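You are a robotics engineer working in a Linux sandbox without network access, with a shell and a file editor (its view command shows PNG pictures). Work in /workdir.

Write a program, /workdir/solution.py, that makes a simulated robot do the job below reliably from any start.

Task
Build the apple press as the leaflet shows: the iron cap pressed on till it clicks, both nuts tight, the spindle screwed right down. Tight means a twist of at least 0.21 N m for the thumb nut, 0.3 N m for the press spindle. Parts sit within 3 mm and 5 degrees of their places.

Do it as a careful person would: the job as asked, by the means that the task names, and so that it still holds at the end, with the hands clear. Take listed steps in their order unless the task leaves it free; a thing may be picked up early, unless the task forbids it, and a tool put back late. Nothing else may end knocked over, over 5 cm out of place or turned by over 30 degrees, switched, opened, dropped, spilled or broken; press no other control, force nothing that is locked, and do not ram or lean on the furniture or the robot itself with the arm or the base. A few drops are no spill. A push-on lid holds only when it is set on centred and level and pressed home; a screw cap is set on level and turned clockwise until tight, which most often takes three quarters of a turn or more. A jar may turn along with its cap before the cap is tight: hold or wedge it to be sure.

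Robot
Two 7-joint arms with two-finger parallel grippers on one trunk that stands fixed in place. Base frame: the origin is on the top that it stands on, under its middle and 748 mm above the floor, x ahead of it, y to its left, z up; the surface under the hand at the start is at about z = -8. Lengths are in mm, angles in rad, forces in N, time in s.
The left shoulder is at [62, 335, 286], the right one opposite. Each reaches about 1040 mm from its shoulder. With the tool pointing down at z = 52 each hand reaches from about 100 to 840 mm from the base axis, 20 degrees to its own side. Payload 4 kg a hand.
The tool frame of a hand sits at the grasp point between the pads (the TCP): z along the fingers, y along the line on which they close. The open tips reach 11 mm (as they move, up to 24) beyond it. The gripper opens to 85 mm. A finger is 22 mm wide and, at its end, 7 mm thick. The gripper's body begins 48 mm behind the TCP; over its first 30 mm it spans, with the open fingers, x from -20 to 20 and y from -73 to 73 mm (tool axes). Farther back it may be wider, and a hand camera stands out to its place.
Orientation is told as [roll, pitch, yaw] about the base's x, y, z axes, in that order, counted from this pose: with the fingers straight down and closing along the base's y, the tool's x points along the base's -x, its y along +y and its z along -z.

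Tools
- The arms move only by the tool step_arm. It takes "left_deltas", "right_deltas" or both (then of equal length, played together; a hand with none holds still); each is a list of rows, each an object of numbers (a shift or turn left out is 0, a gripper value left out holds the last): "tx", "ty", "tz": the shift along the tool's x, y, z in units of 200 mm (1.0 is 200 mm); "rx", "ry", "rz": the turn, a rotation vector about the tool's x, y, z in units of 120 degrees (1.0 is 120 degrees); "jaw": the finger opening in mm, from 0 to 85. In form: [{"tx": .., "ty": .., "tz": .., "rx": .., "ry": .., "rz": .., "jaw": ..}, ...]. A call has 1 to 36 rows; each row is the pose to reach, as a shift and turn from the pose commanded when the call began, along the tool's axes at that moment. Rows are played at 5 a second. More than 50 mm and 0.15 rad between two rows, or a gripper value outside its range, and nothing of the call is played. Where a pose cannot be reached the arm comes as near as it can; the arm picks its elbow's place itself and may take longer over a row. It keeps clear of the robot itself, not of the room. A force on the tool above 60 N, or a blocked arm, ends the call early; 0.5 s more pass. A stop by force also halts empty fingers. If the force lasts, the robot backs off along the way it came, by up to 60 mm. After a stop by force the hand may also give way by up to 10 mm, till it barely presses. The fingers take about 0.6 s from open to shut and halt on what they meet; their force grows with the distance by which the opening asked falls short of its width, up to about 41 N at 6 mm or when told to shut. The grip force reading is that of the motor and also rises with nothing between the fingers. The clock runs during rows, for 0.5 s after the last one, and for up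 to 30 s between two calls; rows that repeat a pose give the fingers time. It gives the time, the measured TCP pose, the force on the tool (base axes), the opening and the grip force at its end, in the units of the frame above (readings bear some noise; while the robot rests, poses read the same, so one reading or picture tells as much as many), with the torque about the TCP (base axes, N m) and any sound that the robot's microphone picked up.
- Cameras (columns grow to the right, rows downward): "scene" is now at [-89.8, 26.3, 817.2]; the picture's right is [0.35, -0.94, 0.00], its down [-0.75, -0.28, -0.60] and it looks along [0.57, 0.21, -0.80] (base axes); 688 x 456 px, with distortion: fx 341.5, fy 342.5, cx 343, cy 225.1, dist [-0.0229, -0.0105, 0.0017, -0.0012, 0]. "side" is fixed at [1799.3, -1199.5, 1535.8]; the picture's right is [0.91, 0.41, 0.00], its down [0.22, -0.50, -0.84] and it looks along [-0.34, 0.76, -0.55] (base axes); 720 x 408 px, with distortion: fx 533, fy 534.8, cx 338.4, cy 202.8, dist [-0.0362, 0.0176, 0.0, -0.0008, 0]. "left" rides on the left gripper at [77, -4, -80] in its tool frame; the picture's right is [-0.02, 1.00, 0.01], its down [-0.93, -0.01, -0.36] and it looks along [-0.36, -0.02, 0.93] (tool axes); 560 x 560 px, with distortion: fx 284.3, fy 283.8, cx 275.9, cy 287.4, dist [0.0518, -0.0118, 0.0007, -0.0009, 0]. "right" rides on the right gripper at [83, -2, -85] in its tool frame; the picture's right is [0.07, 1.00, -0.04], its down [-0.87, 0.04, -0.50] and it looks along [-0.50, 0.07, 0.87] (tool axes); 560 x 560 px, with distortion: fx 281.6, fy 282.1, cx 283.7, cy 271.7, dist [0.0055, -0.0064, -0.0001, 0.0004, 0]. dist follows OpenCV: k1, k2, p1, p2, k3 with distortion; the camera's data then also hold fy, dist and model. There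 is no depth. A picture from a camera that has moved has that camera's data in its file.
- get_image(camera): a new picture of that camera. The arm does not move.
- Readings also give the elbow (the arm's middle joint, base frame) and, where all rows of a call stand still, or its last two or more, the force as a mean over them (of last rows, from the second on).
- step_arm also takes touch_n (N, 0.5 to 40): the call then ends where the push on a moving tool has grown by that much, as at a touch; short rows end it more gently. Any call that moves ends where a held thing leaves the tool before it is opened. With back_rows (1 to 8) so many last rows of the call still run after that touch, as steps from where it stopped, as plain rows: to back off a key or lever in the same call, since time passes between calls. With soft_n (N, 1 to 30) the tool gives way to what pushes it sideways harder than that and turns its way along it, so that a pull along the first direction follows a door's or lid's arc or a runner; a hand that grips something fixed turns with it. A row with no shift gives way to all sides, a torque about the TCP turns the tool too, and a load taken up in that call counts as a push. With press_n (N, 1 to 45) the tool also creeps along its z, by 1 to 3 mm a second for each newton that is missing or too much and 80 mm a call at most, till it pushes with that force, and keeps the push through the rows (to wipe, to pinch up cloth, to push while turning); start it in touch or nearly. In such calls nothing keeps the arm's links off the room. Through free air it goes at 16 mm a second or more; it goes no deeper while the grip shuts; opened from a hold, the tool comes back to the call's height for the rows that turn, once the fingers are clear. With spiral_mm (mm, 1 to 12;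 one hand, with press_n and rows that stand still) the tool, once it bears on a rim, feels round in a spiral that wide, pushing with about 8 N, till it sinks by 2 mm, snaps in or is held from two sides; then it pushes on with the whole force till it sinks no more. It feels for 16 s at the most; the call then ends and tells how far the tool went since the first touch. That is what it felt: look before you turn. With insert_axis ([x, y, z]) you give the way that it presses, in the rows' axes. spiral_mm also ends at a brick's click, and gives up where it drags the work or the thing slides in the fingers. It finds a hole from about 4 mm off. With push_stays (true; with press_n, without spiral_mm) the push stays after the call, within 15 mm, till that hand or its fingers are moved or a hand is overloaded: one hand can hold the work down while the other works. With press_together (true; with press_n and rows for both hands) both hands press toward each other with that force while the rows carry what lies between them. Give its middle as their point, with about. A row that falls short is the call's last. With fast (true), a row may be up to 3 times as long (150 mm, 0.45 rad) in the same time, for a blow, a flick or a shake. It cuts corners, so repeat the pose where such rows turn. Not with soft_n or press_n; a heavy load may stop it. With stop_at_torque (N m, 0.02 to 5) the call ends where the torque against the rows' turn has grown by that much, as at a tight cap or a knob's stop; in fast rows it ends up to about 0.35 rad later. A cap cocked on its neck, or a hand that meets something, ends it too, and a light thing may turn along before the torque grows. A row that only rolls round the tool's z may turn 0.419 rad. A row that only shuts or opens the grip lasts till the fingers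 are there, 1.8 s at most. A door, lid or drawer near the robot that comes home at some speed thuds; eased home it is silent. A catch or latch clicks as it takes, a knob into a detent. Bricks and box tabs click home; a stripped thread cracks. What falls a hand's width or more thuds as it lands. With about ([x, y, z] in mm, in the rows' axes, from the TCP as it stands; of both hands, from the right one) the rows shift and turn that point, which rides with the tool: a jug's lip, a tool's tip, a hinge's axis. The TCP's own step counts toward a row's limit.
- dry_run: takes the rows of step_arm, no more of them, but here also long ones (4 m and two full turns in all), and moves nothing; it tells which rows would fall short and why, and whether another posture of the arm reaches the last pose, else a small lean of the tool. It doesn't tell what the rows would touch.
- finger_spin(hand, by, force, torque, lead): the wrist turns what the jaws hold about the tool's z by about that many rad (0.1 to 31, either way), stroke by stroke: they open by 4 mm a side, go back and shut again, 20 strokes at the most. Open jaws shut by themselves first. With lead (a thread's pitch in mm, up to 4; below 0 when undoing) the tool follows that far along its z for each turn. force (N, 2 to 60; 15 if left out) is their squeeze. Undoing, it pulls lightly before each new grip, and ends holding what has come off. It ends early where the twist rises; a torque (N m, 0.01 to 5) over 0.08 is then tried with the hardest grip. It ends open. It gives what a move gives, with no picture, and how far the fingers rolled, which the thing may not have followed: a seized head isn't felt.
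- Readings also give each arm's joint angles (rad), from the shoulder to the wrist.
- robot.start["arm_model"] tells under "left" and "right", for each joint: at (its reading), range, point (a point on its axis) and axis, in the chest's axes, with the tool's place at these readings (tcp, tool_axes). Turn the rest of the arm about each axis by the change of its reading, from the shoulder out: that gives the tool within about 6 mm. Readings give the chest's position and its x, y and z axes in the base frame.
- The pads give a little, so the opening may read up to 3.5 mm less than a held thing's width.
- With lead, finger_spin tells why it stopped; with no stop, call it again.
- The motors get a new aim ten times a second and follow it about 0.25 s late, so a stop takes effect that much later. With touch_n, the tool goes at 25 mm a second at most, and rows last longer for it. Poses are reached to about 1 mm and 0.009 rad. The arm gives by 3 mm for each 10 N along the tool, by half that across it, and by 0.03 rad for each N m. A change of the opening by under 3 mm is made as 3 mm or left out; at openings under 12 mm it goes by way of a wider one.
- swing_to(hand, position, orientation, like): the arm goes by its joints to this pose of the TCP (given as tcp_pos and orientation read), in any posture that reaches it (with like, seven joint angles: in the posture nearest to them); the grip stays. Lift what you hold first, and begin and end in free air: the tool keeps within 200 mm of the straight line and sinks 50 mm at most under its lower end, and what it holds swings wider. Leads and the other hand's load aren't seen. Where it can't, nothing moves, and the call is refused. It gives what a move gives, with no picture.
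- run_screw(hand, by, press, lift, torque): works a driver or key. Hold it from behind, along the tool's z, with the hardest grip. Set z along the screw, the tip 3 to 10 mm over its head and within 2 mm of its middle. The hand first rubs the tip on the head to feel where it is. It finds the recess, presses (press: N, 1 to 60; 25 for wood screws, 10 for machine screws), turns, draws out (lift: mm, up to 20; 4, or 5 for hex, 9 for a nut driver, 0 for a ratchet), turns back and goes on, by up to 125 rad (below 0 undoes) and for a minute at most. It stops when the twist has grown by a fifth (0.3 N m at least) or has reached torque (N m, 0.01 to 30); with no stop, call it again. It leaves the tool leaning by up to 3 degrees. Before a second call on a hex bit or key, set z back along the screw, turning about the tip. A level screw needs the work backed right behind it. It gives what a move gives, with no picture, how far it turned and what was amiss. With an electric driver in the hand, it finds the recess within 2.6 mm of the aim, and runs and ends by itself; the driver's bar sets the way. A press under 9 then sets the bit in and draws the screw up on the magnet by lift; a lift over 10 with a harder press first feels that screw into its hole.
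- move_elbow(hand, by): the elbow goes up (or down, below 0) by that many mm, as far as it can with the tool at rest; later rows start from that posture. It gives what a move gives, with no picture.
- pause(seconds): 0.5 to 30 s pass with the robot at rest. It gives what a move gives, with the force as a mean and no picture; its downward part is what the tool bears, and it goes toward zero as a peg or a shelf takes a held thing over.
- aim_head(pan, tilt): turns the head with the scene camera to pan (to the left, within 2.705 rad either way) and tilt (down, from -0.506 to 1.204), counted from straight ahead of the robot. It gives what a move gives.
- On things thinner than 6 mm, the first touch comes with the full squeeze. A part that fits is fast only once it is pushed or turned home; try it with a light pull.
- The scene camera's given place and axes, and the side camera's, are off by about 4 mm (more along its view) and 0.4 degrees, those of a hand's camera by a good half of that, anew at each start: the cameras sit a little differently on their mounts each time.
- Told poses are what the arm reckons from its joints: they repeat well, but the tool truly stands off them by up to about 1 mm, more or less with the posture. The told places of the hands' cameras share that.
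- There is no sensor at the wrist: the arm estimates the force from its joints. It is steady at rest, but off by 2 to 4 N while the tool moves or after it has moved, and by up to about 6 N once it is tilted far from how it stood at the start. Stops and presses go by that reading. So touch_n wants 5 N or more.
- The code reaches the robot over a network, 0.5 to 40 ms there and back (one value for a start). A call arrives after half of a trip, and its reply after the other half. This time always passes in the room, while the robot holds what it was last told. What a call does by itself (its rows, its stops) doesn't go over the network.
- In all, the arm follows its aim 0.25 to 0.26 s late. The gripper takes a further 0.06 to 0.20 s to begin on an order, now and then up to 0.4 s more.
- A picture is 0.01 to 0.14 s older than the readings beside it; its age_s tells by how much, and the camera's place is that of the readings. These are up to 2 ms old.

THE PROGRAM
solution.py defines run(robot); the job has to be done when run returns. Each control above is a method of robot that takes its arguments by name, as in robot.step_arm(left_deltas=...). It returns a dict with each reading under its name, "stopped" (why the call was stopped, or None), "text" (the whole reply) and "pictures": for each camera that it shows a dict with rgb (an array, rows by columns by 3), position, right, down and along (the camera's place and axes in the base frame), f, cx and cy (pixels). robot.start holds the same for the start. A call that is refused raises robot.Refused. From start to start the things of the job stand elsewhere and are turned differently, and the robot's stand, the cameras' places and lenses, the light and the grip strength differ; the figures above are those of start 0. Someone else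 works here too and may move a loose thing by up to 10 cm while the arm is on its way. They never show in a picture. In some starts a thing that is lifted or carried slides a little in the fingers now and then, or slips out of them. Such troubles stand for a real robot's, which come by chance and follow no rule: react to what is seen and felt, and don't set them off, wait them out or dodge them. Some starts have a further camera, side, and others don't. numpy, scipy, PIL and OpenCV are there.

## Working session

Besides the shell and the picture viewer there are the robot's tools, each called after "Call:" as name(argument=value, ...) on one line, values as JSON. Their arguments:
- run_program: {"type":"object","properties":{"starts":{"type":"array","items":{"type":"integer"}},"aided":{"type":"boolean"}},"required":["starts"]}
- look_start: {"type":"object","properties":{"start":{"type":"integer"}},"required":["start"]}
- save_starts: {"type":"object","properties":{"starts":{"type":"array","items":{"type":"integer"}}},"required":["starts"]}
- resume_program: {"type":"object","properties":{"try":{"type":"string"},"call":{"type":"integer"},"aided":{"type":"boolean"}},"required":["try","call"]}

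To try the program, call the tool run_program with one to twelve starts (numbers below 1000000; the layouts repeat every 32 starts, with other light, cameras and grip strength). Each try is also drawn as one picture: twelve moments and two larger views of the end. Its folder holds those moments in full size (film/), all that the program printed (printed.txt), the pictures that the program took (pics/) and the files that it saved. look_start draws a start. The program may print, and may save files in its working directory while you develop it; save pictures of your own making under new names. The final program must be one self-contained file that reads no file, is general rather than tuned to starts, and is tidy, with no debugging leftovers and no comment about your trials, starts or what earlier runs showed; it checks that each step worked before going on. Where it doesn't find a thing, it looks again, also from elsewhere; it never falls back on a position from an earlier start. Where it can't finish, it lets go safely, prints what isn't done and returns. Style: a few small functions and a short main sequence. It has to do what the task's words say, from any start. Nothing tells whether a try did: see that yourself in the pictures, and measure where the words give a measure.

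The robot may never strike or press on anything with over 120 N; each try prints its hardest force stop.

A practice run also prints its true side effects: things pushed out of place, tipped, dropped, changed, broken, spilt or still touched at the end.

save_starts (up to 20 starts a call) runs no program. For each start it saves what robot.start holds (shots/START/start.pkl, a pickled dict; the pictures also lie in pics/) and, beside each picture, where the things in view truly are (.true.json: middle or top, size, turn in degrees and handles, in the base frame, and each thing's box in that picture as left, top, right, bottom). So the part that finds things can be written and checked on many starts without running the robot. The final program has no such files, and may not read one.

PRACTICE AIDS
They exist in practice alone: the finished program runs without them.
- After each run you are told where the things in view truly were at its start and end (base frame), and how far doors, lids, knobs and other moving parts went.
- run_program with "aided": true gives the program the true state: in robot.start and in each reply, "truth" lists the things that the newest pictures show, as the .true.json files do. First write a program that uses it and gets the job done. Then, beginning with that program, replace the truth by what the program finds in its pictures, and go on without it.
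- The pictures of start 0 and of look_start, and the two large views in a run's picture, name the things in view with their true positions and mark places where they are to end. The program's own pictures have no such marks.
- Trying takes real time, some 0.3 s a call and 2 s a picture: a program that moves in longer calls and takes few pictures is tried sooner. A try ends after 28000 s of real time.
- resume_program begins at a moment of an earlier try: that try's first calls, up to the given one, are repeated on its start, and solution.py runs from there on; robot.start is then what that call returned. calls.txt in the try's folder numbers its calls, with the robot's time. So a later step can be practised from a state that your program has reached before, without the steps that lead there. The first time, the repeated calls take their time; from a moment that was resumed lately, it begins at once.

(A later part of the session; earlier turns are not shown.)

```bash
cd /workdir; cat src/f2_handling.py src/g_main.py
```

```text
# ---------------------------------------------------------------- picking and placing

ASIDES = (130, 70, 230), (-70, -130, 230)


def pick_up(bench, move):
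    part, arm, grip, _ = move
    bench.use(arm)
    bench.tried.append((arm, part.pose @ grip.pose))
    arm.jaw = grip.free
    bench.travel(hover(part.pose @ grip.pose))
    views, others = [arm.view()], bench.things(part)
    lean = 0.03 if part.kind == "spindle" else 0.005
    pose = fit(part.shape, part.pose, views, (2, 2, 0.2, lean, lean, 0.05), others, shift(*part.middle()), (8, 4, 2))
    log("pregrasp", vec(inv(part.pose) @ pose), support(part.shape.at(pose), views, others))
    if support(part.shape.at(pose), views, others)[0] < 0.33 * part.clarity:
        bench.doubt(part)
        raise Failed(f"the {part.kind} is no longer where it was")
    part.pose, goal = pose, pose @ grip.pose
    arm.slide((goal + hover(goal)) / 2, 8)
    arm.slide(goal, touch_n=10)
    say(arm, "at", goal)
    if arm.pose[2, 3] > goal[2, 3] + 3:
        raise Failed(f"the fingers met something beside the {part.kind}")
    arm.set_jaw(grip.shut)
    say(arm, "shut %.1f" % grip.width, goal)
    if grip.width and abs(arm.opening - grip.width) > 3.4:
        bench.doubt(part)
        raise Failed(f"the fingers missed the {part.kind}")
    arm.held, arm.hold, arm.grip = part, inv(grip.pose), grip
    if any(draw := way_out(bench, part, pose)):
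        arm.slide(shift(*draw[:2], 4) @ arm.pose, 5, touch_n=12)
    if arm.lift(LIFT, 5, touch_n=18)["stopped"]:
        say(arm, "lift")
        raise Failed(f"the {part.kind} did not come up")


def sight_hold(bench, views, trust):
    """Measures how the held part sits in the fingers.  A slide has to show by more than trust to be believed."""
    arm, part, pads = bench.arm, bench.arm.held, bench.arm.pose @ shift(z=14)
    spread = (1, 0.3, 1, 0.02, 0.02, 0.02) if part.kind == "spindle" else (1, 0.3, 1, 0.003, 0.02, 0.005)
    poses = [about(pads, np.array(slid)) @ arm.pose @ arm.hold
             for slid in itertools.product((0, 3, -3), [0], (0, 3, 6, -3), [0], (0, 0.06, -0.06), [0])]
    score, pose = best_fit(part.shape, poses, views, spread, bench.things(), pads, trust)
    log("hold", vec(inv(pads) @ pose @ inv(arm.hold) @ shift(z=14)), round(score, 2))
    if score < 0.3:
        raise Failed(f"the {part.kind} does not show in the fingers")
    arm.hold = inv(arm.pose) @ pose


def sight_seat(bench, pose, views):
    """Where a seat is for the arm in this posture, by the press or the holders that the views show."""
    arm, blockers = bench.arm, bench.things()
    if arm.held:
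        blockers = join(blockers, arm.held.shape.at(arm.pose @ arm.hold))
    in_press = bench.off_press(pose[:3, 3]) < 110
    host = bench.assembly() if in_press else FIXTURES.at(bench.board, bench.size)
    place = fit(host.at(inv(pose)), pose, views, (0.7, 0.7, 0.4, 0, 0, 0.003), blockers, reaches=(4, 2))
    score, count = support(host.at(place @ inv(pose)), views, blockers)
    log("host", vec(inv(pose) @ place), (score, count))
    if in_press and score < 0.3 and count > 50:
        raise Failed("the press is no longer where it was")
    return place


def put(bench, seat):
    """Lowers the held part into the seat, and returns where it found the seat."""
    arm = bench.arm

    def height():
        return (arm.pose @ arm.hold)[2, 3] - place[2, 3]

    bench.travel(shift(z=seat.lead + ABOVE) @ seat.pose @ inv(arm.hold))
    for trust in (0.12, 0.04, 0):
        views = [arm.view()]
        sight_hold(bench, views, trust)
        place = sight_seat(bench, seat.pose, views)
        arm.creep(place, seat.lead + np.array([8, 5, 2]))
        arm.lift(-height() - 3, 3, touch_n=8)
        log("down", vec(inv(place) @ arm.pose @ arm.hold), arm.force)
        if "blocked" in (arm.reply["stopped"] or ""):
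            raise Failed("the arm was blocked")
        if height() > seat.slack and seat.lead:
            arm.press(8, spiral_mm=4, insert_axis=(-arm.pose[2, :3]).tolist())
            say(arm, "spiral")
            log("down", vec(inv(place) @ arm.pose @ arm.hold))
        if height() <= seat.slack:
            return place
        arm.lift(seat.lead + ABOVE - height(), 6)
    raise Failed(f"the {arm.held.kind} does not go into its place")


def release(arm):
    arm.held.pose, arm.held = arm.pose @ arm.hold, None
    arm.set_jaw(arm.grip.free)
    arm.slide(hover(arm.pose), 12)


def study(bench, part):
    """Looks from several sides at how a part rests."""
    middle = part.middle()
    views = [bench.look(middle, middle + offset, any_arm=True) for offset in ((-70, 100, 230), *ASIDES)]
    score, part.pose = Search(bench, views).polished(part, part.pose, bench.things(part), 12)
    log("studied", part.middle().round(), part.pose[2, :3], round(score, 2))
    part.studied = True
    if score < 0.22:
        bench.doubt(part)
        raise Failed(f"the {part.kind} is not where it seemed to be")


def turned_as_left(part, place):
    """The place with the heading in which the hand left the part; a spindle may have lagged behind the fingers."""
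    if part.kind not in THREADS:
        return [place]
    lags = (0, 0.12, 0.24, 0.36, 0.48) if part.kind in OBLONG else [0]
    return [frame(place[:3, 3], Z, part.pose[:3, 0]) @ turn(Z * lag) for lag in lags]


def confirm(bench, part, place):
    """Sees that the part stands in its seat; in doubt it looks from two more places."""
    views, middle = [bench.arm.view()], part.middle(place)
    for offset in (None, *ASIDES):
        if offset:
            views.append(bench.look(middle, middle + offset))
        score, pose = sight_in_seat(bench, part, turned_as_left(part, place), views)
        log("seated", vec(inv(place) @ pose), round(score, 2))
        if score > (0.42 if offset else 0.48) and part.sits(pose, place):
            part.pose, part.built_in = pose, True
            return
    raise Failed(f"the {part.kind} does not sit in its place")


def click_on(bench, cap):
    """Presses the cap down with the finger tips, harder and harder, till it is heard to click home."""
    arm = bench.arm
    bench.touch(carry(cap.pose, 18 * Z))
    for force in (15, 25, 35, 45):
        arm.press(force)
        if arm.heard_click:
            break
    else:
        arm.lift(-2.5, 1)
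    say(arm, f"click {(arm.pose[2, 3] - tip_reach(0) - bench.press[2, 3]) / bench.size:.1f}")
    arm.lift(20, 5)
    arm.jaw = 60
    arm.lift(20)
    if not any(arm.heard_click for arm in bench.arms):
        raise Failed("the cap did not click")


# ---------------------------------------------------------------- screwing

CLEAR = 22


def top_grip(bench, part):
    return min(grips(part.kind, bench.size), key=lambda grip: grip.cost + slant(grip.pose))


def line_up(bench, part, place):
    """Brings a hand over the part and turns it half round.  Returns where it saw the seat, and its idle twist."""
    grip = top_grip(bench, part)
    tool = shift(*place[:2, 3], part.pose[2, 3] + CLEAR) @ grip.pose
    stances = {arm: np.r_[arm.stance(tool)[:6], -PI / 2] for arm in bench.arms}
    bench.use(max(bench.arms, key=lambda arm: arm.leeway(stances[arm]) + 40 * (arm is bench.arm)))
    arm = bench.arm
    arm.jaw = grip.free
    bench.travel(arm.pose_at(stances[arm]))
    first = sight_seat(bench, place, [arm.view()])
    idle = np.mean([arm.roll(PI / 24) for _ in range(24)])
    log("idle", round(idle, 2), arm.side)
    return (first + sight_seat(bench, place, [arm.view()])) / 2, idle


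def take_hold(bench, part, place):
    """Looks how the part stands on its thread, turns the hand back as far as it can, and grips the part."""
    arm, grip, others = bench.arm, top_grip(bench, part), bench.things(part)
    poses = turned_as_left(part, shift(*place[:2, 3], part.pose[2, 3]))
    spread = (0.2, 0.2, 1.5, 0.004, 0.004, 0.05 * (part.kind in OBLONG))
    views = [arm.view()]
    pose = best_fit(part.shape, poses, views, spread, others)[1]
    score = sight_in_seat(bench, part, [pose], views)[0]
    log("stands", vec(inv(place) @ pose), vec(inv(poses[0]) @ pose), round(score, 2))
    if score < 0.25:
        raise Failed(f"the {part.kind} has not taken the thread")
    part.pose, stance = pose, arm.stance(frame(np.r_[place[:2, 3], pose[2, 3]], Z, pose[:3, 0]) @ grip.pose)
    stance[6] = (stance[6] + 2.9) % THREADS[part.kind].period - 2.9
    arm.roll(stance[6] - arm.stance(arm.pose)[6])
    for _ in range(4):
        if arm.slide(arm.pose_at(stance), 8, touch_n=12)["stopped"]:
            raise Failed(f"the fingers met the {part.kind}")
        if norm((arm.pose - place)[:2, 3]) < 0.4:
            break
    arm.set_jaw(0)
    say(arm, f"hold {_}", arm.pose_at(stance))
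    if abs(arm.opening - grip.width) > 3.4:
        raise Failed(f"the fingers missed the {part.kind}")


def stroke(arm, thread, height, idle):
    """Turns the gripped part, which is this high over its seat, and tells whether it has got tight.

    Near the seat it goes by small steps and adds up the noisy readings of the twist.  The part is tight when they
    lie well over the tight twist, or when they stay high for long and the part prises the fingers open.
    """
    left, free = 2.85 - arm.stance(arm.pose)[6], (height - 1.2) / thread.pitch * 2 * PI - 1
    if free > 0.5:
        arm.roll(min(left, free), press_n=4, stop_at_torque=0.6)
        say(arm, f"stroke {arm.stance(arm.pose)[6]:.2f}")
    left, surplus, narrowest = 2.85 - arm.stance(arm.pose)[6], np.zeros(2), arm.opening
    while left > 0.03:
        step = 0.03 if surplus[1] > 0.1 else 0.1
        load = arm.roll(step, thread.pitch) - idle
        print(f"{100 * load:.0f}" + "^" * (arm.opening > narrowest + 0.25), *extra(arm.reply), end=" ")
        left, narrowest = left - step, min(narrowest, arm.opening)
        surplus = np.maximum(surplus + load - thread.tight * np.array([1.2, 0.6]), 0)
        if surplus[0] > 0.6 or surplus[1] > 2 and arm.opening > narrowest + 0.25:
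            return True
    return False


def screw_down(bench, part, place):
    """Turns the part down its thread, stroke by stroke, till it is tight."""
    place, idle = line_up(bench, part, place)
    arm = bench.arm
    for _ in range(16):
        take_hold(bench, part, place)
        hold = inv(arm.pose) @ part.pose
        is_tight = stroke(arm, THREADS[part.kind], (part.pose - place)[2, 3], idle)
        part.pose = arm.pose @ hold
        arm.set_jaw(top_grip(bench, part).free)
        arm.lift(CLEAR, 8)
        if is_tight:
            return
    raise Failed(f"the {part.kind} does not get tight")


# ---------------------------------------------------------------- the job

def leaflet(bench):
    """The parts and their seats, in the leaflet's order."""
    across = turn(Z * PI / 2)
    sockets = [bench.press @ turn(Z * k * PI / 5) @ shift(SOCKET * bench.size, 0, FLOOR * bench.size) @ across
               for k in (5, 4, 6, 3, 7, 2, 8, 1, 9, 0)]
    return [("sieve", Seat(bench.spot(GROOVE, 0, FLOOR) @ across, 20)),
            ("ring", Seat(bench.spot(z=FLOOR), 20)),
            *(("stave", Seat(socket, 20)) for socket in sockets),
            ("hoop", Seat(bench.spot(z=129), 14, 7)),
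            ("plunger", Seat(bench.spot(z=37), 110)),
            ("cap", Seat(bench.spot(z=144), 10, 6)),
            ("beam", Seat(bench.spot(z=SHOULDER) @ across, 28)),
            *(("nut", Seat(bench.spot(0, y, 188), 6, 3.5)) for y in (POST, -POST)),
            ("spindle", Seat(bench.spot(z=158.6), 15, 6))]


def choices(bench, kind):
    """The loose parts of this kind, the handiest first.  One that has fallen into the press has to go first."""
    parts = [part for part in bench.parts if part.kind == kind and not part.built_in]
    if not parts:
        raise Failed(f"no loose {kind} is to be seen")
    for part in parts:
        if not part.studied and (kind == "spindle" or part.pose[2, 2] < 0.97):
            study(bench, part)
    parts.sort(key=lambda part: (abs(part.pose[2, 2]) < 0.97, bench.off_press(part.middle())))
    return [part for part in parts if bench.off_press(part.middle()) < 90] or parts


def bring(bench, kind, seat):
    """Sets a loose part into the seat and returns it.  If it needs another grip, it is put down on the way."""
    parts = choices(bench, kind)
    for _ in range(5):
        move, last = next_move(bench, parts, seat)
        print("==", kind, move.arm.side, round(slant(move.part.pose @ move.grip.pose) / DEG), round(slant(move.grip.pose) / DEG), round(move.grip.cost, 1), last)
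        pick_up(bench, move)
        place = put(bench, move.seat)
        release(bench.arm)
        if last:
            bench.move_press(place @ inv(move.seat.pose) @ bench.press)
            return move.part
        study(bench, move.part)
    raise Failed(f"the {kind} cannot be brought to its place")


def build_in(bench, number):
    kind, seat = leaflet(bench)[number]
    part = bench.part_in(kind, seat.pose) or bring(bench, kind, seat._replace(pose=mouth(kind, seat.pose)))
    place = leaflet(bench)[number][1].pose
    if kind in THREADS:
        screw_down(bench, part, place)
    if kind == "cap":
        click_on(bench, part)
    confirm(bench, part, place)


def let_go(bench):
    """Puts what the hand still carries back, or else down where it is, and draws the open hand away."""
    arm = bench.arm
    with suppress(Failed):
        if arm.held:
            put(bench, Seat(arm.held.pose, 30, 8))
            return release(arm)
    with suppress(Failed):
        if arm.held:
            arm.lift(min(bench.press[2, 3] + 30 - arm.pose[2, 3], 0), 5, touch_n=8)
            return release(arm)
    arm.set_jaw(arm.opening + 8)
    arm.slide(hover(arm.pose), 12)


def look_again(bench, number, attempt):
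    """Surveys the press, the step's seat and the board anew; every other time from different places."""
    near, far = bench.circle_press(), bench.look_round(attempt % 2 * carry(turn(Z * 1.2 * attempt), (50, 0, 30)))
    bench.move_press(followed(bench.assembly().at(inv(bench.press)), bench.press, near + far, 0.45))
    bench.board = followed(FIXTURES.at(np.eye(4), bench.size), bench.board, near + far, 0.3, bench.assembly())
    kind, seat = leaflet(bench)[number]
    take_stock(bench, near + far, kind, find_in_seat(bench, kind, seat.pose, near))


def do_step(bench, number):
    """Does one step of the leaflet.  After a mishap it frees the hand, looks again and tries anew."""
    for arm in bench.arms:
        arm.heard_click = False
    for attempt in itertools.count(1):
        bench.wary = attempt > 1
        try:
            if attempt > 1:
                look_again(bench, number, attempt)
            return build_in(bench, number)
        except (Failed, bench.robot.Refused) as mishap:
            print("!! MISHAP", number, attempt, repr(mishap), bench.arm.reply["time_s"], extra(bench.arm.reply))
            let_go(bench)
            if attempt == 5:
                raise


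def run(robot):
    bench, done = Bench(robot), 0
    try:
        take_stock(bench, find_press(bench) + bench.look_round())
        for done in range(len(leaflet(bench))):
            do_step(bench, done)
        print("The press is built.")
    except (Failed, robot.Refused) as mishap:
        rest = dict.fromkeys(kind for kind, _ in leaflet(bench)[done:]) if bench.press is not None else SHAPES
        print(f"Not done: {', '.join(rest)} ({mishap}).")
    bench.park(bench.arm)
```

```bash
cd /workdir; cat src/f1_planning.py
```

```text
# ---------------------------------------------------------------- planning

# A part begins to engage at the height lead over its seat, and may stop as far as slack over it when it is let down.
Seat = namedtuple("Seat", "pose lead slack", defaults=[2.5])
Move = namedtuple("Move", "part arm grip seat")
LIFT, ABOVE = 32, 12


def slant(pose):
    return np.arccos(np.clip(-pose[2, 2], -1, 1))


def hover(tool):
    """Where the hand waits before a grip and goes after it: above, or behind if it lies too flat for that."""
    return shift(z=45) @ tool if slant(tool) < 0.9 else tool @ shift(z=-45)


def way_out(bench, part, pose):
    """The shift that draws the part out from under the press, so that it can be lifted."""
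    away, press = unit((part.middle(pose) - bench.press[:3, 3]) * (1, 1, 0)), PRESS.at(bench.press, bench.size)
    for length in range(0, 130, 15):
        if all(gap(part.shape.at(shift(*length * away + z * Z) @ pose), press) > -1 for z in (10, 20, LIFT)):
            return length * away * 1.2
    return 0 * away


class Planner:
    """Chooses the arm and the grip with which to move a part."""

    def __init__(self, bench, part):
        self.bench, self.part, self.known = bench, part, {}
        self.things, self.ground = join(bench.surroundings(), bench.things(part)), bench.ground()

    def trouble(self, arm, grip, pose):
        """How cramped, far off and hard to see the grip on the part at this pose is."""
        tool, hand = pose @ grip.pose, hand_shape(grip.width).at(pose @ grip.pose)
        leeway = min(arm.leeway(arm.stance(p)) for p in (tool, hover(tool), shift(z=45) @ tool))
        if leeway <= 0 or gap(join(hand, hand_shape(grip.free).at(tool)), self.ground, 3) < 0.4:
            return np.inf
        if (clear := arm.clearance(tool, hand_shape(grip.free), self.things)) <= 0:
            return np.inf
        hidden = join(hand, self.things).hides(carry(pose, self.part.shape.edges[::4, :3]), (tool @ arm.mount)[:3, 3])
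        failures = sum(used is arm and norm(between(tool, other) * np.repeat([1, 40], 3)) < 15
                       for used, other in self.bench.tried)
        return 10 / (leeway + 15) + 3 / (clear + 1.5) + hidden.mean() + 0.5 * failures ** 2

    def cost(self, arm, grip, pose):
        tool = pose @ grip.pose
        if slant(tool) > 1.6:
            return np.inf
        key = arm, grip.width, *tool.round(2).ravel()
            self.known[key] = self.trouble(arm, grip, pose)

    def is_possible(self, start, move):
        """Whether the hand fits round the part, sees it over the seat, and can come and go at both ends of the move."""
        (part, arm, grip, seat), room = move, join(self.things, self.ground)
        lifted = shift(*way_out(self.bench, part, start)[:2], LIFT) @ start
        ready = shift(z=seat.lead + ABOVE) @ seat.pose
        hidden = self.things.hides(carry(ready, part.shape.edges[:, :3]), (ready @ grip.pose @ arm.mount)[:3, 3])
        empty, loaded = hand_shape(grip.free), join(hand_shape(grip.width), part.shape.at(inv(grip.pose)))
        ends = ((hover(start @ grip.pose), empty), (lifted @ grip.pose, loaded),
                (ready @ grip.pose, loaded), (hover(seat.pose @ grip.pose), empty))
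        return hidden.mean() < 0.4 and gap(hand_shape(grip.width + 3).at(grip.pose), part.shape, 3) > 0.5 and all(
            arm.reaches(pose) and arm.clearance(pose, body, room) > -2 and arm.way_up(pose, 330, body, room)
            for pose, body in ends)

    def best(self, start, seats):
        """The best way to take the part from start to one of the seats in one grip, if there is any."""
        bench, part = self.bench, self.part
        headings = FACES if part.kind in OBLONG and part.kind not in THREADS else ROUND
        seats = [seat._replace(pose=seat.pose @ turn(Z * heading)) for seat in seats for heading in headings]
        ups, options = np.array([start[2, :3], *(seat.pose[2, :3] for seat in seats)]), grips(part.kind, bench.size)
        slants = np.arccos(np.clip(-np.array([grip.pose[:3, 2] for grip in options]) @ ups.T, -1, 1))
        awkward = slants[:, 0] + slants[:, 1:].min(1, initial=np.inf) + [grip.cost for grip in options]
        least, best = np.inf, None
        for k, arm in itertools.product(np.argsort(awkward), bench.arms):
            total = awkward[k] + 0.25 * (arm is not bench.arm)
            if total < least and (total := total + self.cost(arm, options[k], start)) < least:
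                totals = [total + self.cost(arm, options[k], seat.pose) for seat in seats]
                for n in np.argsort(totals)[:3]:
                    move = Move(part, arm, options[k], seats[n])
                    if totals[n] < least and self.is_possible(start, move):
                        least, best = totals[n], move
        return best


def free_spots(bench, part, count):
    """Clear spots on the board with room for the part, as near as can be to where both arms reach."""
    grid = plane_grid(bench.on_board(34), (130, 350), 15).reshape(-1, 3)
    things = bench.things(part)
    room = np.min([things.distance(grid + Z * z) for z in (5, 30)], 0)
    need = min(norm(np.ptp(part.shape.edges[:, :3], axis=0)) / 2 + 12, 0.8 * room.max())
    spots = []
    for point in sorted(grid[room > need], key=lambda point: norm(point - 520 * X)):
        if all(norm(point - other) > 90 for other in spots):
            spots.append(point)
    return [shift(*point) for point in spots[:count]]


def stations(bench, part, rotvec):
    """The seats in which the part, turned so, can be put down to take it anew."""
    if part.kind in HOLDERS and not any(rotvec):
        seats = [Seat(shift(z=3) @ pose, 2 * HOLDERS[part.kind][0].half[0, 2], 6) for pose in bench.holders(part.kind)]
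    else:
        headings = ROUND[::2] if any(rotvec) else ROUND[:10:2] if part.kind in OBLONG else [0]
        seats = [Seat(spot @ turn(Z * heading) @ resting(part.shape, rotvec), 0, 6)
                 for spot in free_spots(bench, part, 3) for heading in headings]
    return [seat for seat in seats if bench.has_room(part, seat.pose, 8)]


def next_move(bench, parts, seat):
    """The move that brings one of the parts to the seat or nearer to it, and whether it is the last."""
    goals, rests, planners = [seat], RESTS[parts[0].kind], [Planner(bench, part) for part in parts]
    for stops in range(len(rests) + 1):
        if stops:
            onward = (s for s in stations(bench, parts[0], rests[stops - 1]) if planners[0].best(s.pose, goals))
            goals = goals + list(itertools.islice(onward, 10))
        for planner, part in zip(planners, parts):
            starts = (part.pose, part.end_for_end(part.pose)) if part.kind in REVERSIBLE else [part.pose]
            for start in sorted(starts, key=lambda pose: -pose[2, 2]):
                if move := planner.best(start, goals):
                    part.pose = start
                    return move, stops == 0
    bench.doubt(*parts)
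    raise Failed(f"the {parts[0].kind} cannot be gripped where it lies")
```

```bash
cd /workdir; cat src/e1_bench.py src/e1b_fallen.py src/e3_survey.py
```

```text
# ---------------------------------------------------------------- the bench

class Part:
    def __init__(self, kind, pose, size, score=1.0):
        self.kind, self.pose, self.shape = kind, pose, SHAPES[kind].at(np.eye(4), size)
        self.centre, self.least_score = self.shape.edges[:, :3].mean(0), np.clip(0.8 * score, 0.33, 0.45)
        self.clarity = 0.72 if kind == "spindle" else 1.0
        self.built_in, self.studied = False, False

    def middle(self, pose=None):
        return carry(self.pose if pose is None else pose, self.centre)

    def end_for_end(self, pose):
        return pose @ shift(z=self.shape.edges[:, 2].max()) @ turn(X * PI)

    def sits(self, pose, place):
        """Whether the part at this pose is as near to its place as the job asks."""
        return norm(self.middle(pose) - self.middle(place)) < 2.8 and pose[2, 2] > np.cos(4.5 * DEG)

    def has_entered(self, place):
        """Whether the part sits in its place, or on the thread that leads there."""
        if self.kind not in THREADS:
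            return self.sits(self.pose, place)
        x, y, z = self.middle() - self.middle(place)
        return np.hypot(x, y) < 8 and -4 < z < THREADS[self.kind].length + 4 and self.pose[2, 2] > np.cos(7 * DEG)


class Bench:
    """What is known of the press and its parts, and the arms that work among them, one at a time."""

    def __init__(self, robot):
        self.robot = robot
        self.arms = [Arm(robot, side) for side in ("left", "right")]
        self.press, self.board, self.size = None, None, 1.0
        self.parts, self.refuted, self.tried, self.wary = [], [], [], False
        self.first_views, self.first_things = [], None

    def spot(self, x=0.0, y=0.0, z=0.0):
        """The pose of a place given in the press's frame at size 1."""
        return self.press @ shift(*np.multiply((x, y, z), self.size))

    def on_board(self, x=0.0, y=0.0, z=0.0):
        return self.board @ shift(*np.multiply((x, y, z), self.size))

    def holders(self, kind):
        """The poses in which a part of this kind stands in a holder."""
        return [self.on_board(*holder.poses[0, :2, 3]) @ turn(Z * PI / 2) for holder in HOLDERS.get(kind, ())]

    def assembly(self):
        """The press as far as it is built."""
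        return join(PRESS.at(self.press, self.size), *(p.shape.at(p.pose) for p in self.parts if p.built_in))

    def move_press(self, pose):
        """Notes that the press, which stands loose, is now at this place on the board."""
        change = frame(np.r_[pose[:2, 3], self.press[2, 3]], Z, pose[:3, 0]) @ inv(self.press)
        self.press = change @ self.press
        for part in self.parts:
            if part.built_in:
                part.pose = change @ part.pose

    def things(self, without=None):
        return join(PRESS.at(self.press, self.size), FIXTURES.at(self.board, self.size),
                    *(p.shape.at(p.pose) for p in self.parts if p not in (without, self.arm.held)))

    def has_room(self, part, pose, margin):
        """Whether the part at this pose keeps this far from the other things, apart from a holder it stands in."""
        shape, others = part.shape.at(pose), self.things(part)
        if part.kind in HOLDERS and pose[2, 2] > 0.9:
            others = join(PRESS.at(self.press, self.size), *(p.shape.at(p.pose) for p in self.parts if p is not part))
        return gap(shape, others, abs(margin) + 1) > margin and np.median(others.distance(core(shape))) > 1

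    def off_press(self, point):
        return norm(point[:2] - self.press[:2, 3])

    def part_in(self, kind, place):
        return next((part for part in self.parts if part.kind == kind and part.has_entered(place)), None)

    def doubt(self, *parts):
        """Notes that the parts may not be where they seem to be."""
        for part in parts:
            self.refuted.append((part.kind, part.middle()))
            part.least_score = np.inf

    def ground(self):
        return join(BOARD, TABLE).at(self.board, self.size)

    def surroundings(self):
        """The arms' feet, and the space behind the board, where the leaflet leans."""
        feet = [tube(55, 0, 270).at(shift(*arm.shoulder[:2])) for arm in self.arms]
        slope = box((100, 1000, 290), (-50, -380, 145)).at(shift(-180) @ turn(Y * -25 * DEG))
        return join(*feet, join(slope, box((150, 1000, 262), (-375, -380, 131))).at(self.board))

    def room(self):
        if self.press is None:
            return box((3000, 3000, 420))
        return join(self.surroundings(), self.ground(), self.things())

    def hazards(self):
        """Where a part may have come to stand unseen: anywhere on the table, and in the beam."""
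        table = box((3000, 3000, 250))
        if any(part.built_in and part.kind == "beam" for part in self.parts):
            return join(table, tube(45, 0, 265).at(self.press))
        return table

    def travel(self, goal, arm=None):
        """Goes to the goal by a free way; after a mishap it comes down there slowly, ready to stop at a touch."""
        arm = arm or self.arm
        for prepare in (arm.raise_elbow, arm.raise_elbow, arm.straighten):
            prepare()
            corners = arm.route(goal, arm.body(), self.room(), self.hazards())
            if arm.follow(corners[:4]) and arm.follow(corners[3:], touch_n=15) if self.wary else arm.follow(corners):
                return
            say(arm, "travel off", goal)
        raise Failed("the arm did not get there")

    def park(self, arm):
        self.travel(arm.pose_at(np.r_[370, np.sign(arm.shoulder[1]) * 1.15, 650, -Z, arm.stance(arm.pose)[6]]), arm)

    def use(self, arm):
        if arm is not self.arm:
            self.park(self.arm)
            self.arm = arm

    def viewpoint(self, arm, target, eye):
        """A free pose in reach from which the arm's camera sees the target, and how far it is from the eye."""
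        body, room, roll = hand_shape(85), join(self.room(), self.hazards()), arm.stance(arm.pose)[6]
        easy = arm.shoulder + unit((eye - arm.shoulder) * (1, 1, 0)) * 420 + 120 * Z
        for share in np.arange(0, 1.01, 0.1):
            place, options = eye + (easy - eye) * share, []
            for spin, nod in itertools.product(np.arange(0, 2 * PI, PI / 8), (0, -0.3)):
                pose = frame(place, target - place, Y) @ turn(Z * spin) @ turn(X * nod) @ inv(arm.mount)
                stance = arm.stance(pose)
                if arm.leeway(stance) > 0:
                    options.append((np.arccos(-pose[2, 2]) + 0.1 * abs(stance[6] - roll) - nod, pose))
            for _, pose in sorted(options, key=lambda option: option[0]):
                if arm.clearance(pose, body, room) > 20:
                    return pose, norm(place - eye)
        return None, np.inf

    def look(self, target, eye, any_arm=False):
        options = [(*self.viewpoint(arm, target, eye), arm) for arm in (self.arms if any_arm else [self.arm])]
        pose, _, arm = min(options, key=lambda option: option[1] + 120 * (option[2] is not self.arm))
        if pose is None:
            raise Failed("no place to look from")
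        self.use(arm)
        arm.jaw = 85
        self.travel(pose)
        return arm.view()

    def circle_press(self):
        sights = [((20, 110, 30), (-90, 90, 300)), ((20, -110, 30), (-90, -90, 320)), ((30, 0, 30), (20, -60, 380)),
                  ((40, -100, 30), (150, -90, 300)), ((40, 100, 30), (150, 90, 260))]
        return [self.look(self.on_board(*target)[:3, 3], self.on_board(*eye)[:3, 3]) for target, eye in sights]

    def look_round(self, aside=(0, 0, 0)):
        sights = [((-30, 300), (-80, 260, 330)), ((40, 380), (60, 420, 300)), ((100, 240), (140, 240, 300))]
        return [self.look(self.on_board(x, side * y)[:3, 3], self.on_board(u, side * v, w)[:3, 3] + aside, any_arm=True)
                for side in (-1, 1) for (x, y), (u, v, w) in sights[::-side]]

    def first_view_like(self, view):
        """The first survey's view from the same place, by the same camera if it can be."""
        near = [first for first in self.first_views if norm(first.eye - view.eye) < 25]
        return min(near, key=lambda first: any(first.focal != view.focal), default=None)

    def touch(self, point, force=6):
        """Sets the shut fingers down on a point between the posts, and returns the height at which they bear."""
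        arm, tips = self.arm, shift(z=tip_reach(0))
        goal = max((frame(point, -Z, side * self.press[:3, 0]) @ inv(tips) for side in (1, -1)),
                   key=lambda pose: arm.leeway(arm.stance(pose)))
        arm.jaw = 0
        self.travel(shift(z=15) @ goal)
        arm.slide(shift(z=-12) @ goal, 3, touch_n=6)
        arm.press(force, 6)
        return (arm.pose @ tips)[2, 3]


# ---------------------------------------------------------------- finding what has fallen

def moved(shape, other):
    """The solids of the shape that the other lacks, a little swollen."""
    return shape.swollen(3, norm(shape.poses[:, None, :3, 3] - other.poses[:, :3, 3], axis=2).min(1) > 2.5)


class Change:
    """What a view shows that the first survey did not, apart from the things that are known to have moved."""

    def __init__(self, bench, view):
        earlier = bench.first_view_like(view)
        pixels = np.dstack(np.meshgrid(*(np.arange(0, n, 2) for n in view.size)))
        rays = np.insert((pixels - view.centre) / view.focal, 2, 1, axis=2) @ view.pose[:3, :3].T
        ground = view.eye + rays * (view.eye[2] - bench.board[2, 3]) / np.maximum(-rays[..., 2:], 0.1)
        then, now, points = bench.first_things, bench.things(), ground.reshape(-1, 3)
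        known = view.shows(points, moved(now, then)) & earlier.shows(points, moved(then, now))
        known = known.reshape(ground.shape[:2])
        new, old = (np.log(sample(v.image, v.pixels(ground)).clip(0) + 20.0) for v in (view, earlier))
        ratio = cv2.GaussianBlur(new - old, (0, 0), 1) - np.median((new - old)[known], 0)
        size = norm(ratio - 0.8 * ratio.mean(2, keepdims=True), axis=2)
        self.view, self.map = view, np.float32(np.dstack([known * (size / 0.1 - 0.5).clip(0, 1), known]))
        self.distances = self.edge_distances((size > 0.07) | ~known)

    def edge_distances(self, mask):
        """For each of eight directions, how far each pixel is from an edge near the mask that runs that way."""
        image = self.view.image
        mask = cv2.resize(cv2.dilate(np.uint8(mask), None), image.shape[1::-1])
        edges = cv2.Canny(cv2.convertScaleAbs(image), 15, 30, L2gradient=True) * mask > 0
        ways = unit(grain(image, 0.7))
        return np.float16([cv2.distanceTransform(np.uint8(~edges | (ways @ (np.cos(a), np.sin(a)) < 0.75)),
                                                 cv2.DIST_L2, 3) for a in np.arange(8) * PI / 4])

    def nearness(self, points, directions, reach):
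        """For points on edges, how near a new edge of their direction runs, from 0 to 1."""
        pixels = self.view.pixels(points)
        ahead = self.view.pixels(points + directions) - pixels
        way = np.rint(np.arctan2(ahead[..., 1], ahead[..., 0]) * 8 / PI).astype(int) % 8
        pixels = np.rint(pixels.clip(0, self.view.size - 1)).astype(int)
        return np.exp(-self.distances[way, pixels[..., 1], pixels[..., 0]] / reach)


def novelty(changes, points):
    """For a grid of points, how well the views agree that something has come there, from 0 to 1."""
    total = sum(sample(change.map, change.view.pixels(points) / 2) for change in changes)
    return (total[..., 0] + 0.3) / (total[..., 1] + 1.5)


def changed_spots(bench, changes):
    """The places that have changed the most, on the table or up on the press, and how much."""
    spots = np.zeros((0, 4))
    for height in np.arange(-7, 210, 10):
        low = height < 70
        layer = plane_grid(bench.on_board(34 * low, 0, height), (290, 560) if low else (110, 120), 4)
        spots = np.r_[spots, np.dstack([layer, cv2.blur(novelty(changes, layer), (3, 3))]).reshape(-1, 4)]
        spots = spots[np.argsort(-spots[:, 3])[:12000]]
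    return spots[:, :3], spots[:, 3]


def outline_samples(shape, rng):
    """Some of the shape's edges and of its tubes' flanks, as rows of point, direction and radius."""
    rows = [np.insert(shape.edges, 6, 0, axis=1)]
    for pose, half in zip(shape.poses[shape.bore >= 0], shape.half[shape.bore >= 0]):
        axis = line(*carry(pose, [-half * Z, half * Z]))
        rows += [np.insert(axis, 6, radius, axis=1) for radius in (half[0], -half[0])] * 2
    return rng.permutation(np.vstack(rows))[:60]


def tumbled_poses(part, changes, spot, count):
    """Poses of any attitude round the spot in which the part suits the new edges: the survivors of a random search."""
    rng = np.random.default_rng(0)
    changes = sorted(changes, key=lambda c: (not c.view.shows(spot[None])[0], norm(c.view.eye - spot)))
    changes = changes[:1] + [change for change in changes[1:6] if change.view.shows(spot[None])[0]]
    arms, directions, radii = np.split(outline_samples(part.shape.at(shift(*-part.centre)), rng), [3, 6], axis=1)

    def score(turns, middles):
        points, ways = arms @ turns + middles[:, None], directions @ turns
        flanks = [points + radii * unit(np.cross(ways, points - change.view.eye)) for change in changes]
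        nearness = sum(change.nearness(flank, ways, 3) for change, flank in zip(changes, flanks))
        return (nearness * (0.5 + novelty(changes, points))).mean(1)

    turns = Rotation.random(3000, rng).as_matrix()
    middles = spot - (rng.choice(arms, (3000, 1)) @ turns)[:, 0] * rng.random((3000, 1)) + rng.normal(0, 4, (3000, 3))
    scores = score(turns, middles)
    for _ in range(130):
        kept = np.argsort(-scores)[:max(int(0.93 * len(scores)), 60)]
        turns, middles, scores = turns[kept], middles[kept], scores[kept]
        steps = rng.normal(0, 1, (len(kept), 6)) * rng.choice((0.3, 1, 3, 7), (len(kept), 1))
        spins = steps[:, 3:] / np.sqrt((arms ** 2).sum(1).mean() - (arms ** 2).mean(0))
        trial = Rotation.from_rotvec(spins).as_matrix() @ turns, middles + steps[:, :3]
        gains = score(*trial) - scores
        turns[gains > 0], middles[gains > 0] = trial[0][gains > 0], trial[1][gains > 0]
        scores += gains.clip(0)
    poses = [frame(middles[k], turns[k, 2], turns[k, 0]) @ shift(*-part.centre) for k in np.argsort(-scores)]
    return [poses[k] for k in np.geomspace(1, len(poses), count).astype(int) - 1]


# ---------------------------------------------------------------- taking stock

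def spot_press(bench):
    """Finds the press roughly, by its colour and then from above by its shape."""
    views = [View(bench.robot.start["pictures"][name]) for name in ("scene", "left", "right")]
    for eye in ((400, 300, 520), (450, 0, 520), None):
        spot, found = greenest_spot(views), []
        views = [bench.look(spot, spot + offset) for offset in ((60, 60, 340), (-60, 60, 340))]
        for height in (-3, 6, 15):
            for _, pose in candidates(PRESS.at(np.eye(4), 0.97), views, shift(*spot[:2], height), (200, 200),
                                      np.arange(0, 2 * PI, 3 * DEG), 1):
                trial = [copy.copy(view) for view in views]
                pose, size, _ = calibrate(pose, 0.97, trial, (20, 10), (6, 4, 3, 2))
                found.append((support(PRESS.at(pose, size), trial)[0], pose, size))
        score, pose, size = max(found, key=lambda f: f[0])
        log("press spotted", round(score, 2))
        if score > 0.45:
            return pose, size, views
        if eye:
            views = [bench.look(np.multiply(eye, (1.3, 1, 0)), np.array(eye, float))]
    raise Failed("the press's base is not to be seen")


def find_press(bench):
    """Measures the press, its height by touch, and on it the errors of the cameras and arms.  Returns the views."""
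    left, right = bench.arms
    right.straighten()
    bench.park(right)
    left.straighten()
    bench.press, bench.size, views = spot_press(bench)
    bench.board = bench.press
    views += bench.circle_press()
    bench.press, bench.size, first = calibrate(bench.press, bench.size, views, (20, 10))
    floor = bench.spot(z=FLOOR)[:3, 3]
    felt = shift(z=bench.touch(floor) - floor[2]) @ bench.press
    left.lift(30)
    log("seen z", round(bench.press[2, 3], 1))
    bench.press, bench.size, second = calibrate(felt, bench.size, views, (20, 0.01))
    bench.board, left.mount_error = bench.press, first @ second
    bench.use(right)
    more = bench.circle_press()
    seen, _, right.mount_error = calibrate(bench.press, bench.size, more, (0.2, 0.1))
    right.offset = (bench.press - seen)[:3, 3]
    for thing in (right, *more):
        thing.pose = shift(*right.offset) @ thing.pose
    log("press", vec(bench.press), round(bench.size, 3), vec(left.mount_error), vec(right.mount_error), support(bench.assembly(), views), support(bench.assembly(), more))
    return views + more


def followed(shape, pose, views, least, blockers=None):
    """Where a thing that stood at this pose stands now.  With less than the least support it is sought farther off."""
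    poses, extent = [pose], np.abs(shape.edges[:, :2]).max(0)
    if support(shape.at(pose), views, blockers)[0] < least:
        headings = np.arange(-120, 121, 3) / extent.max()
        poses += [found for _, found in candidates(shape, views, pose, extent + 130, headings, 3)]
    poses = [fit(shape, pose, views, (3, 3, 0, 0, 0, 0.03), blockers, reaches=(7, 4, 2)) for pose in poses]
    return max(poses, key=lambda pose: support(shape.at(pose), views, blockers)[0])


def take_stock(bench, views, lost="hoop", seated=None):
    """Brings the list of the loose parts into line with the views; it looks first for the kind that may be lost."""
    search, doubtful = Search(bench, views), []
    for part in [p for p in bench.parts if not p.built_in and p is not seated]:
        (score, part.pose), part.studied = search.polished(part, part.pose, bench.things(part), 0), False
        if score < part.least_score:
            log("gone", part.kind, round(score, 2), part.middle())
            bench.parts.remove(part)
            doubtful.append(part)
    search.changes = [Change(bench, view) for view in views if bench.first_view_like(view)]
    for thorough, kind in itertools.product((False, True), sorted(TINTS, key=lambda kind: kind != lost)):
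        missing = COUNTS.get(kind, 1) - sum(part.kind == kind for part in bench.parts)
        hints = [part.pose for part in doubtful if part.kind == kind]
        if missing > 0:
            rests = RESTS[kind][:None if thorough or hints or kind == "spindle" else 1]
            search.add(kind, missing, rests, hints, 0.2 if thorough else 0.27)
    if not bench.first_views:
        bench.first_views, bench.first_things = views, bench.things()
        for view in views:
            view.image = cv2.convertScaleAbs(view.image)
    dump(bench, views)


def sight_in_seat(bench, part, places, views):
    """The support and the pose of the part at the best of these places, where it may lean a little."""
    poses = [place @ turn(0.03 * lean) for place in places for lean in (0 * X, X, -X, Y, -Y)]
    return best_fit(part.shape, poses, views, (0.6, 0.6, 0.8, 0.015, 0.015, 0.03), bench.things(part))


def mouth(kind, place):
    """Where a part is set down: in its place, or where its thread begins."""
    return shift(z=THREADS[kind].length) @ place if kind in THREADS else place


def find_in_seat(bench, kind, place, views):
    """Notes and returns the part that the views show in this place or on its thread, if there is one."""
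    known = bench.part_in(kind, place)
    part = known or Part(kind, mouth(kind, place), bench.size)
    height = part.pose[2, 3] - place[2, 3] if kind in THREADS else 0
    places = [shift(z=height) @ place @ turn(Z * heading) for heading in (ROUND / 2 if kind == "spindle" else [0])]
    score, part.pose = sight_in_seat(bench, part, places, views)
    log("in seat?", vec(inv(place) @ part.pose), round(score, 2))
    if score < 0.42 or not part.has_entered(place):
        return None
    if not known:
        bench.parts.append(part)
    return part
```

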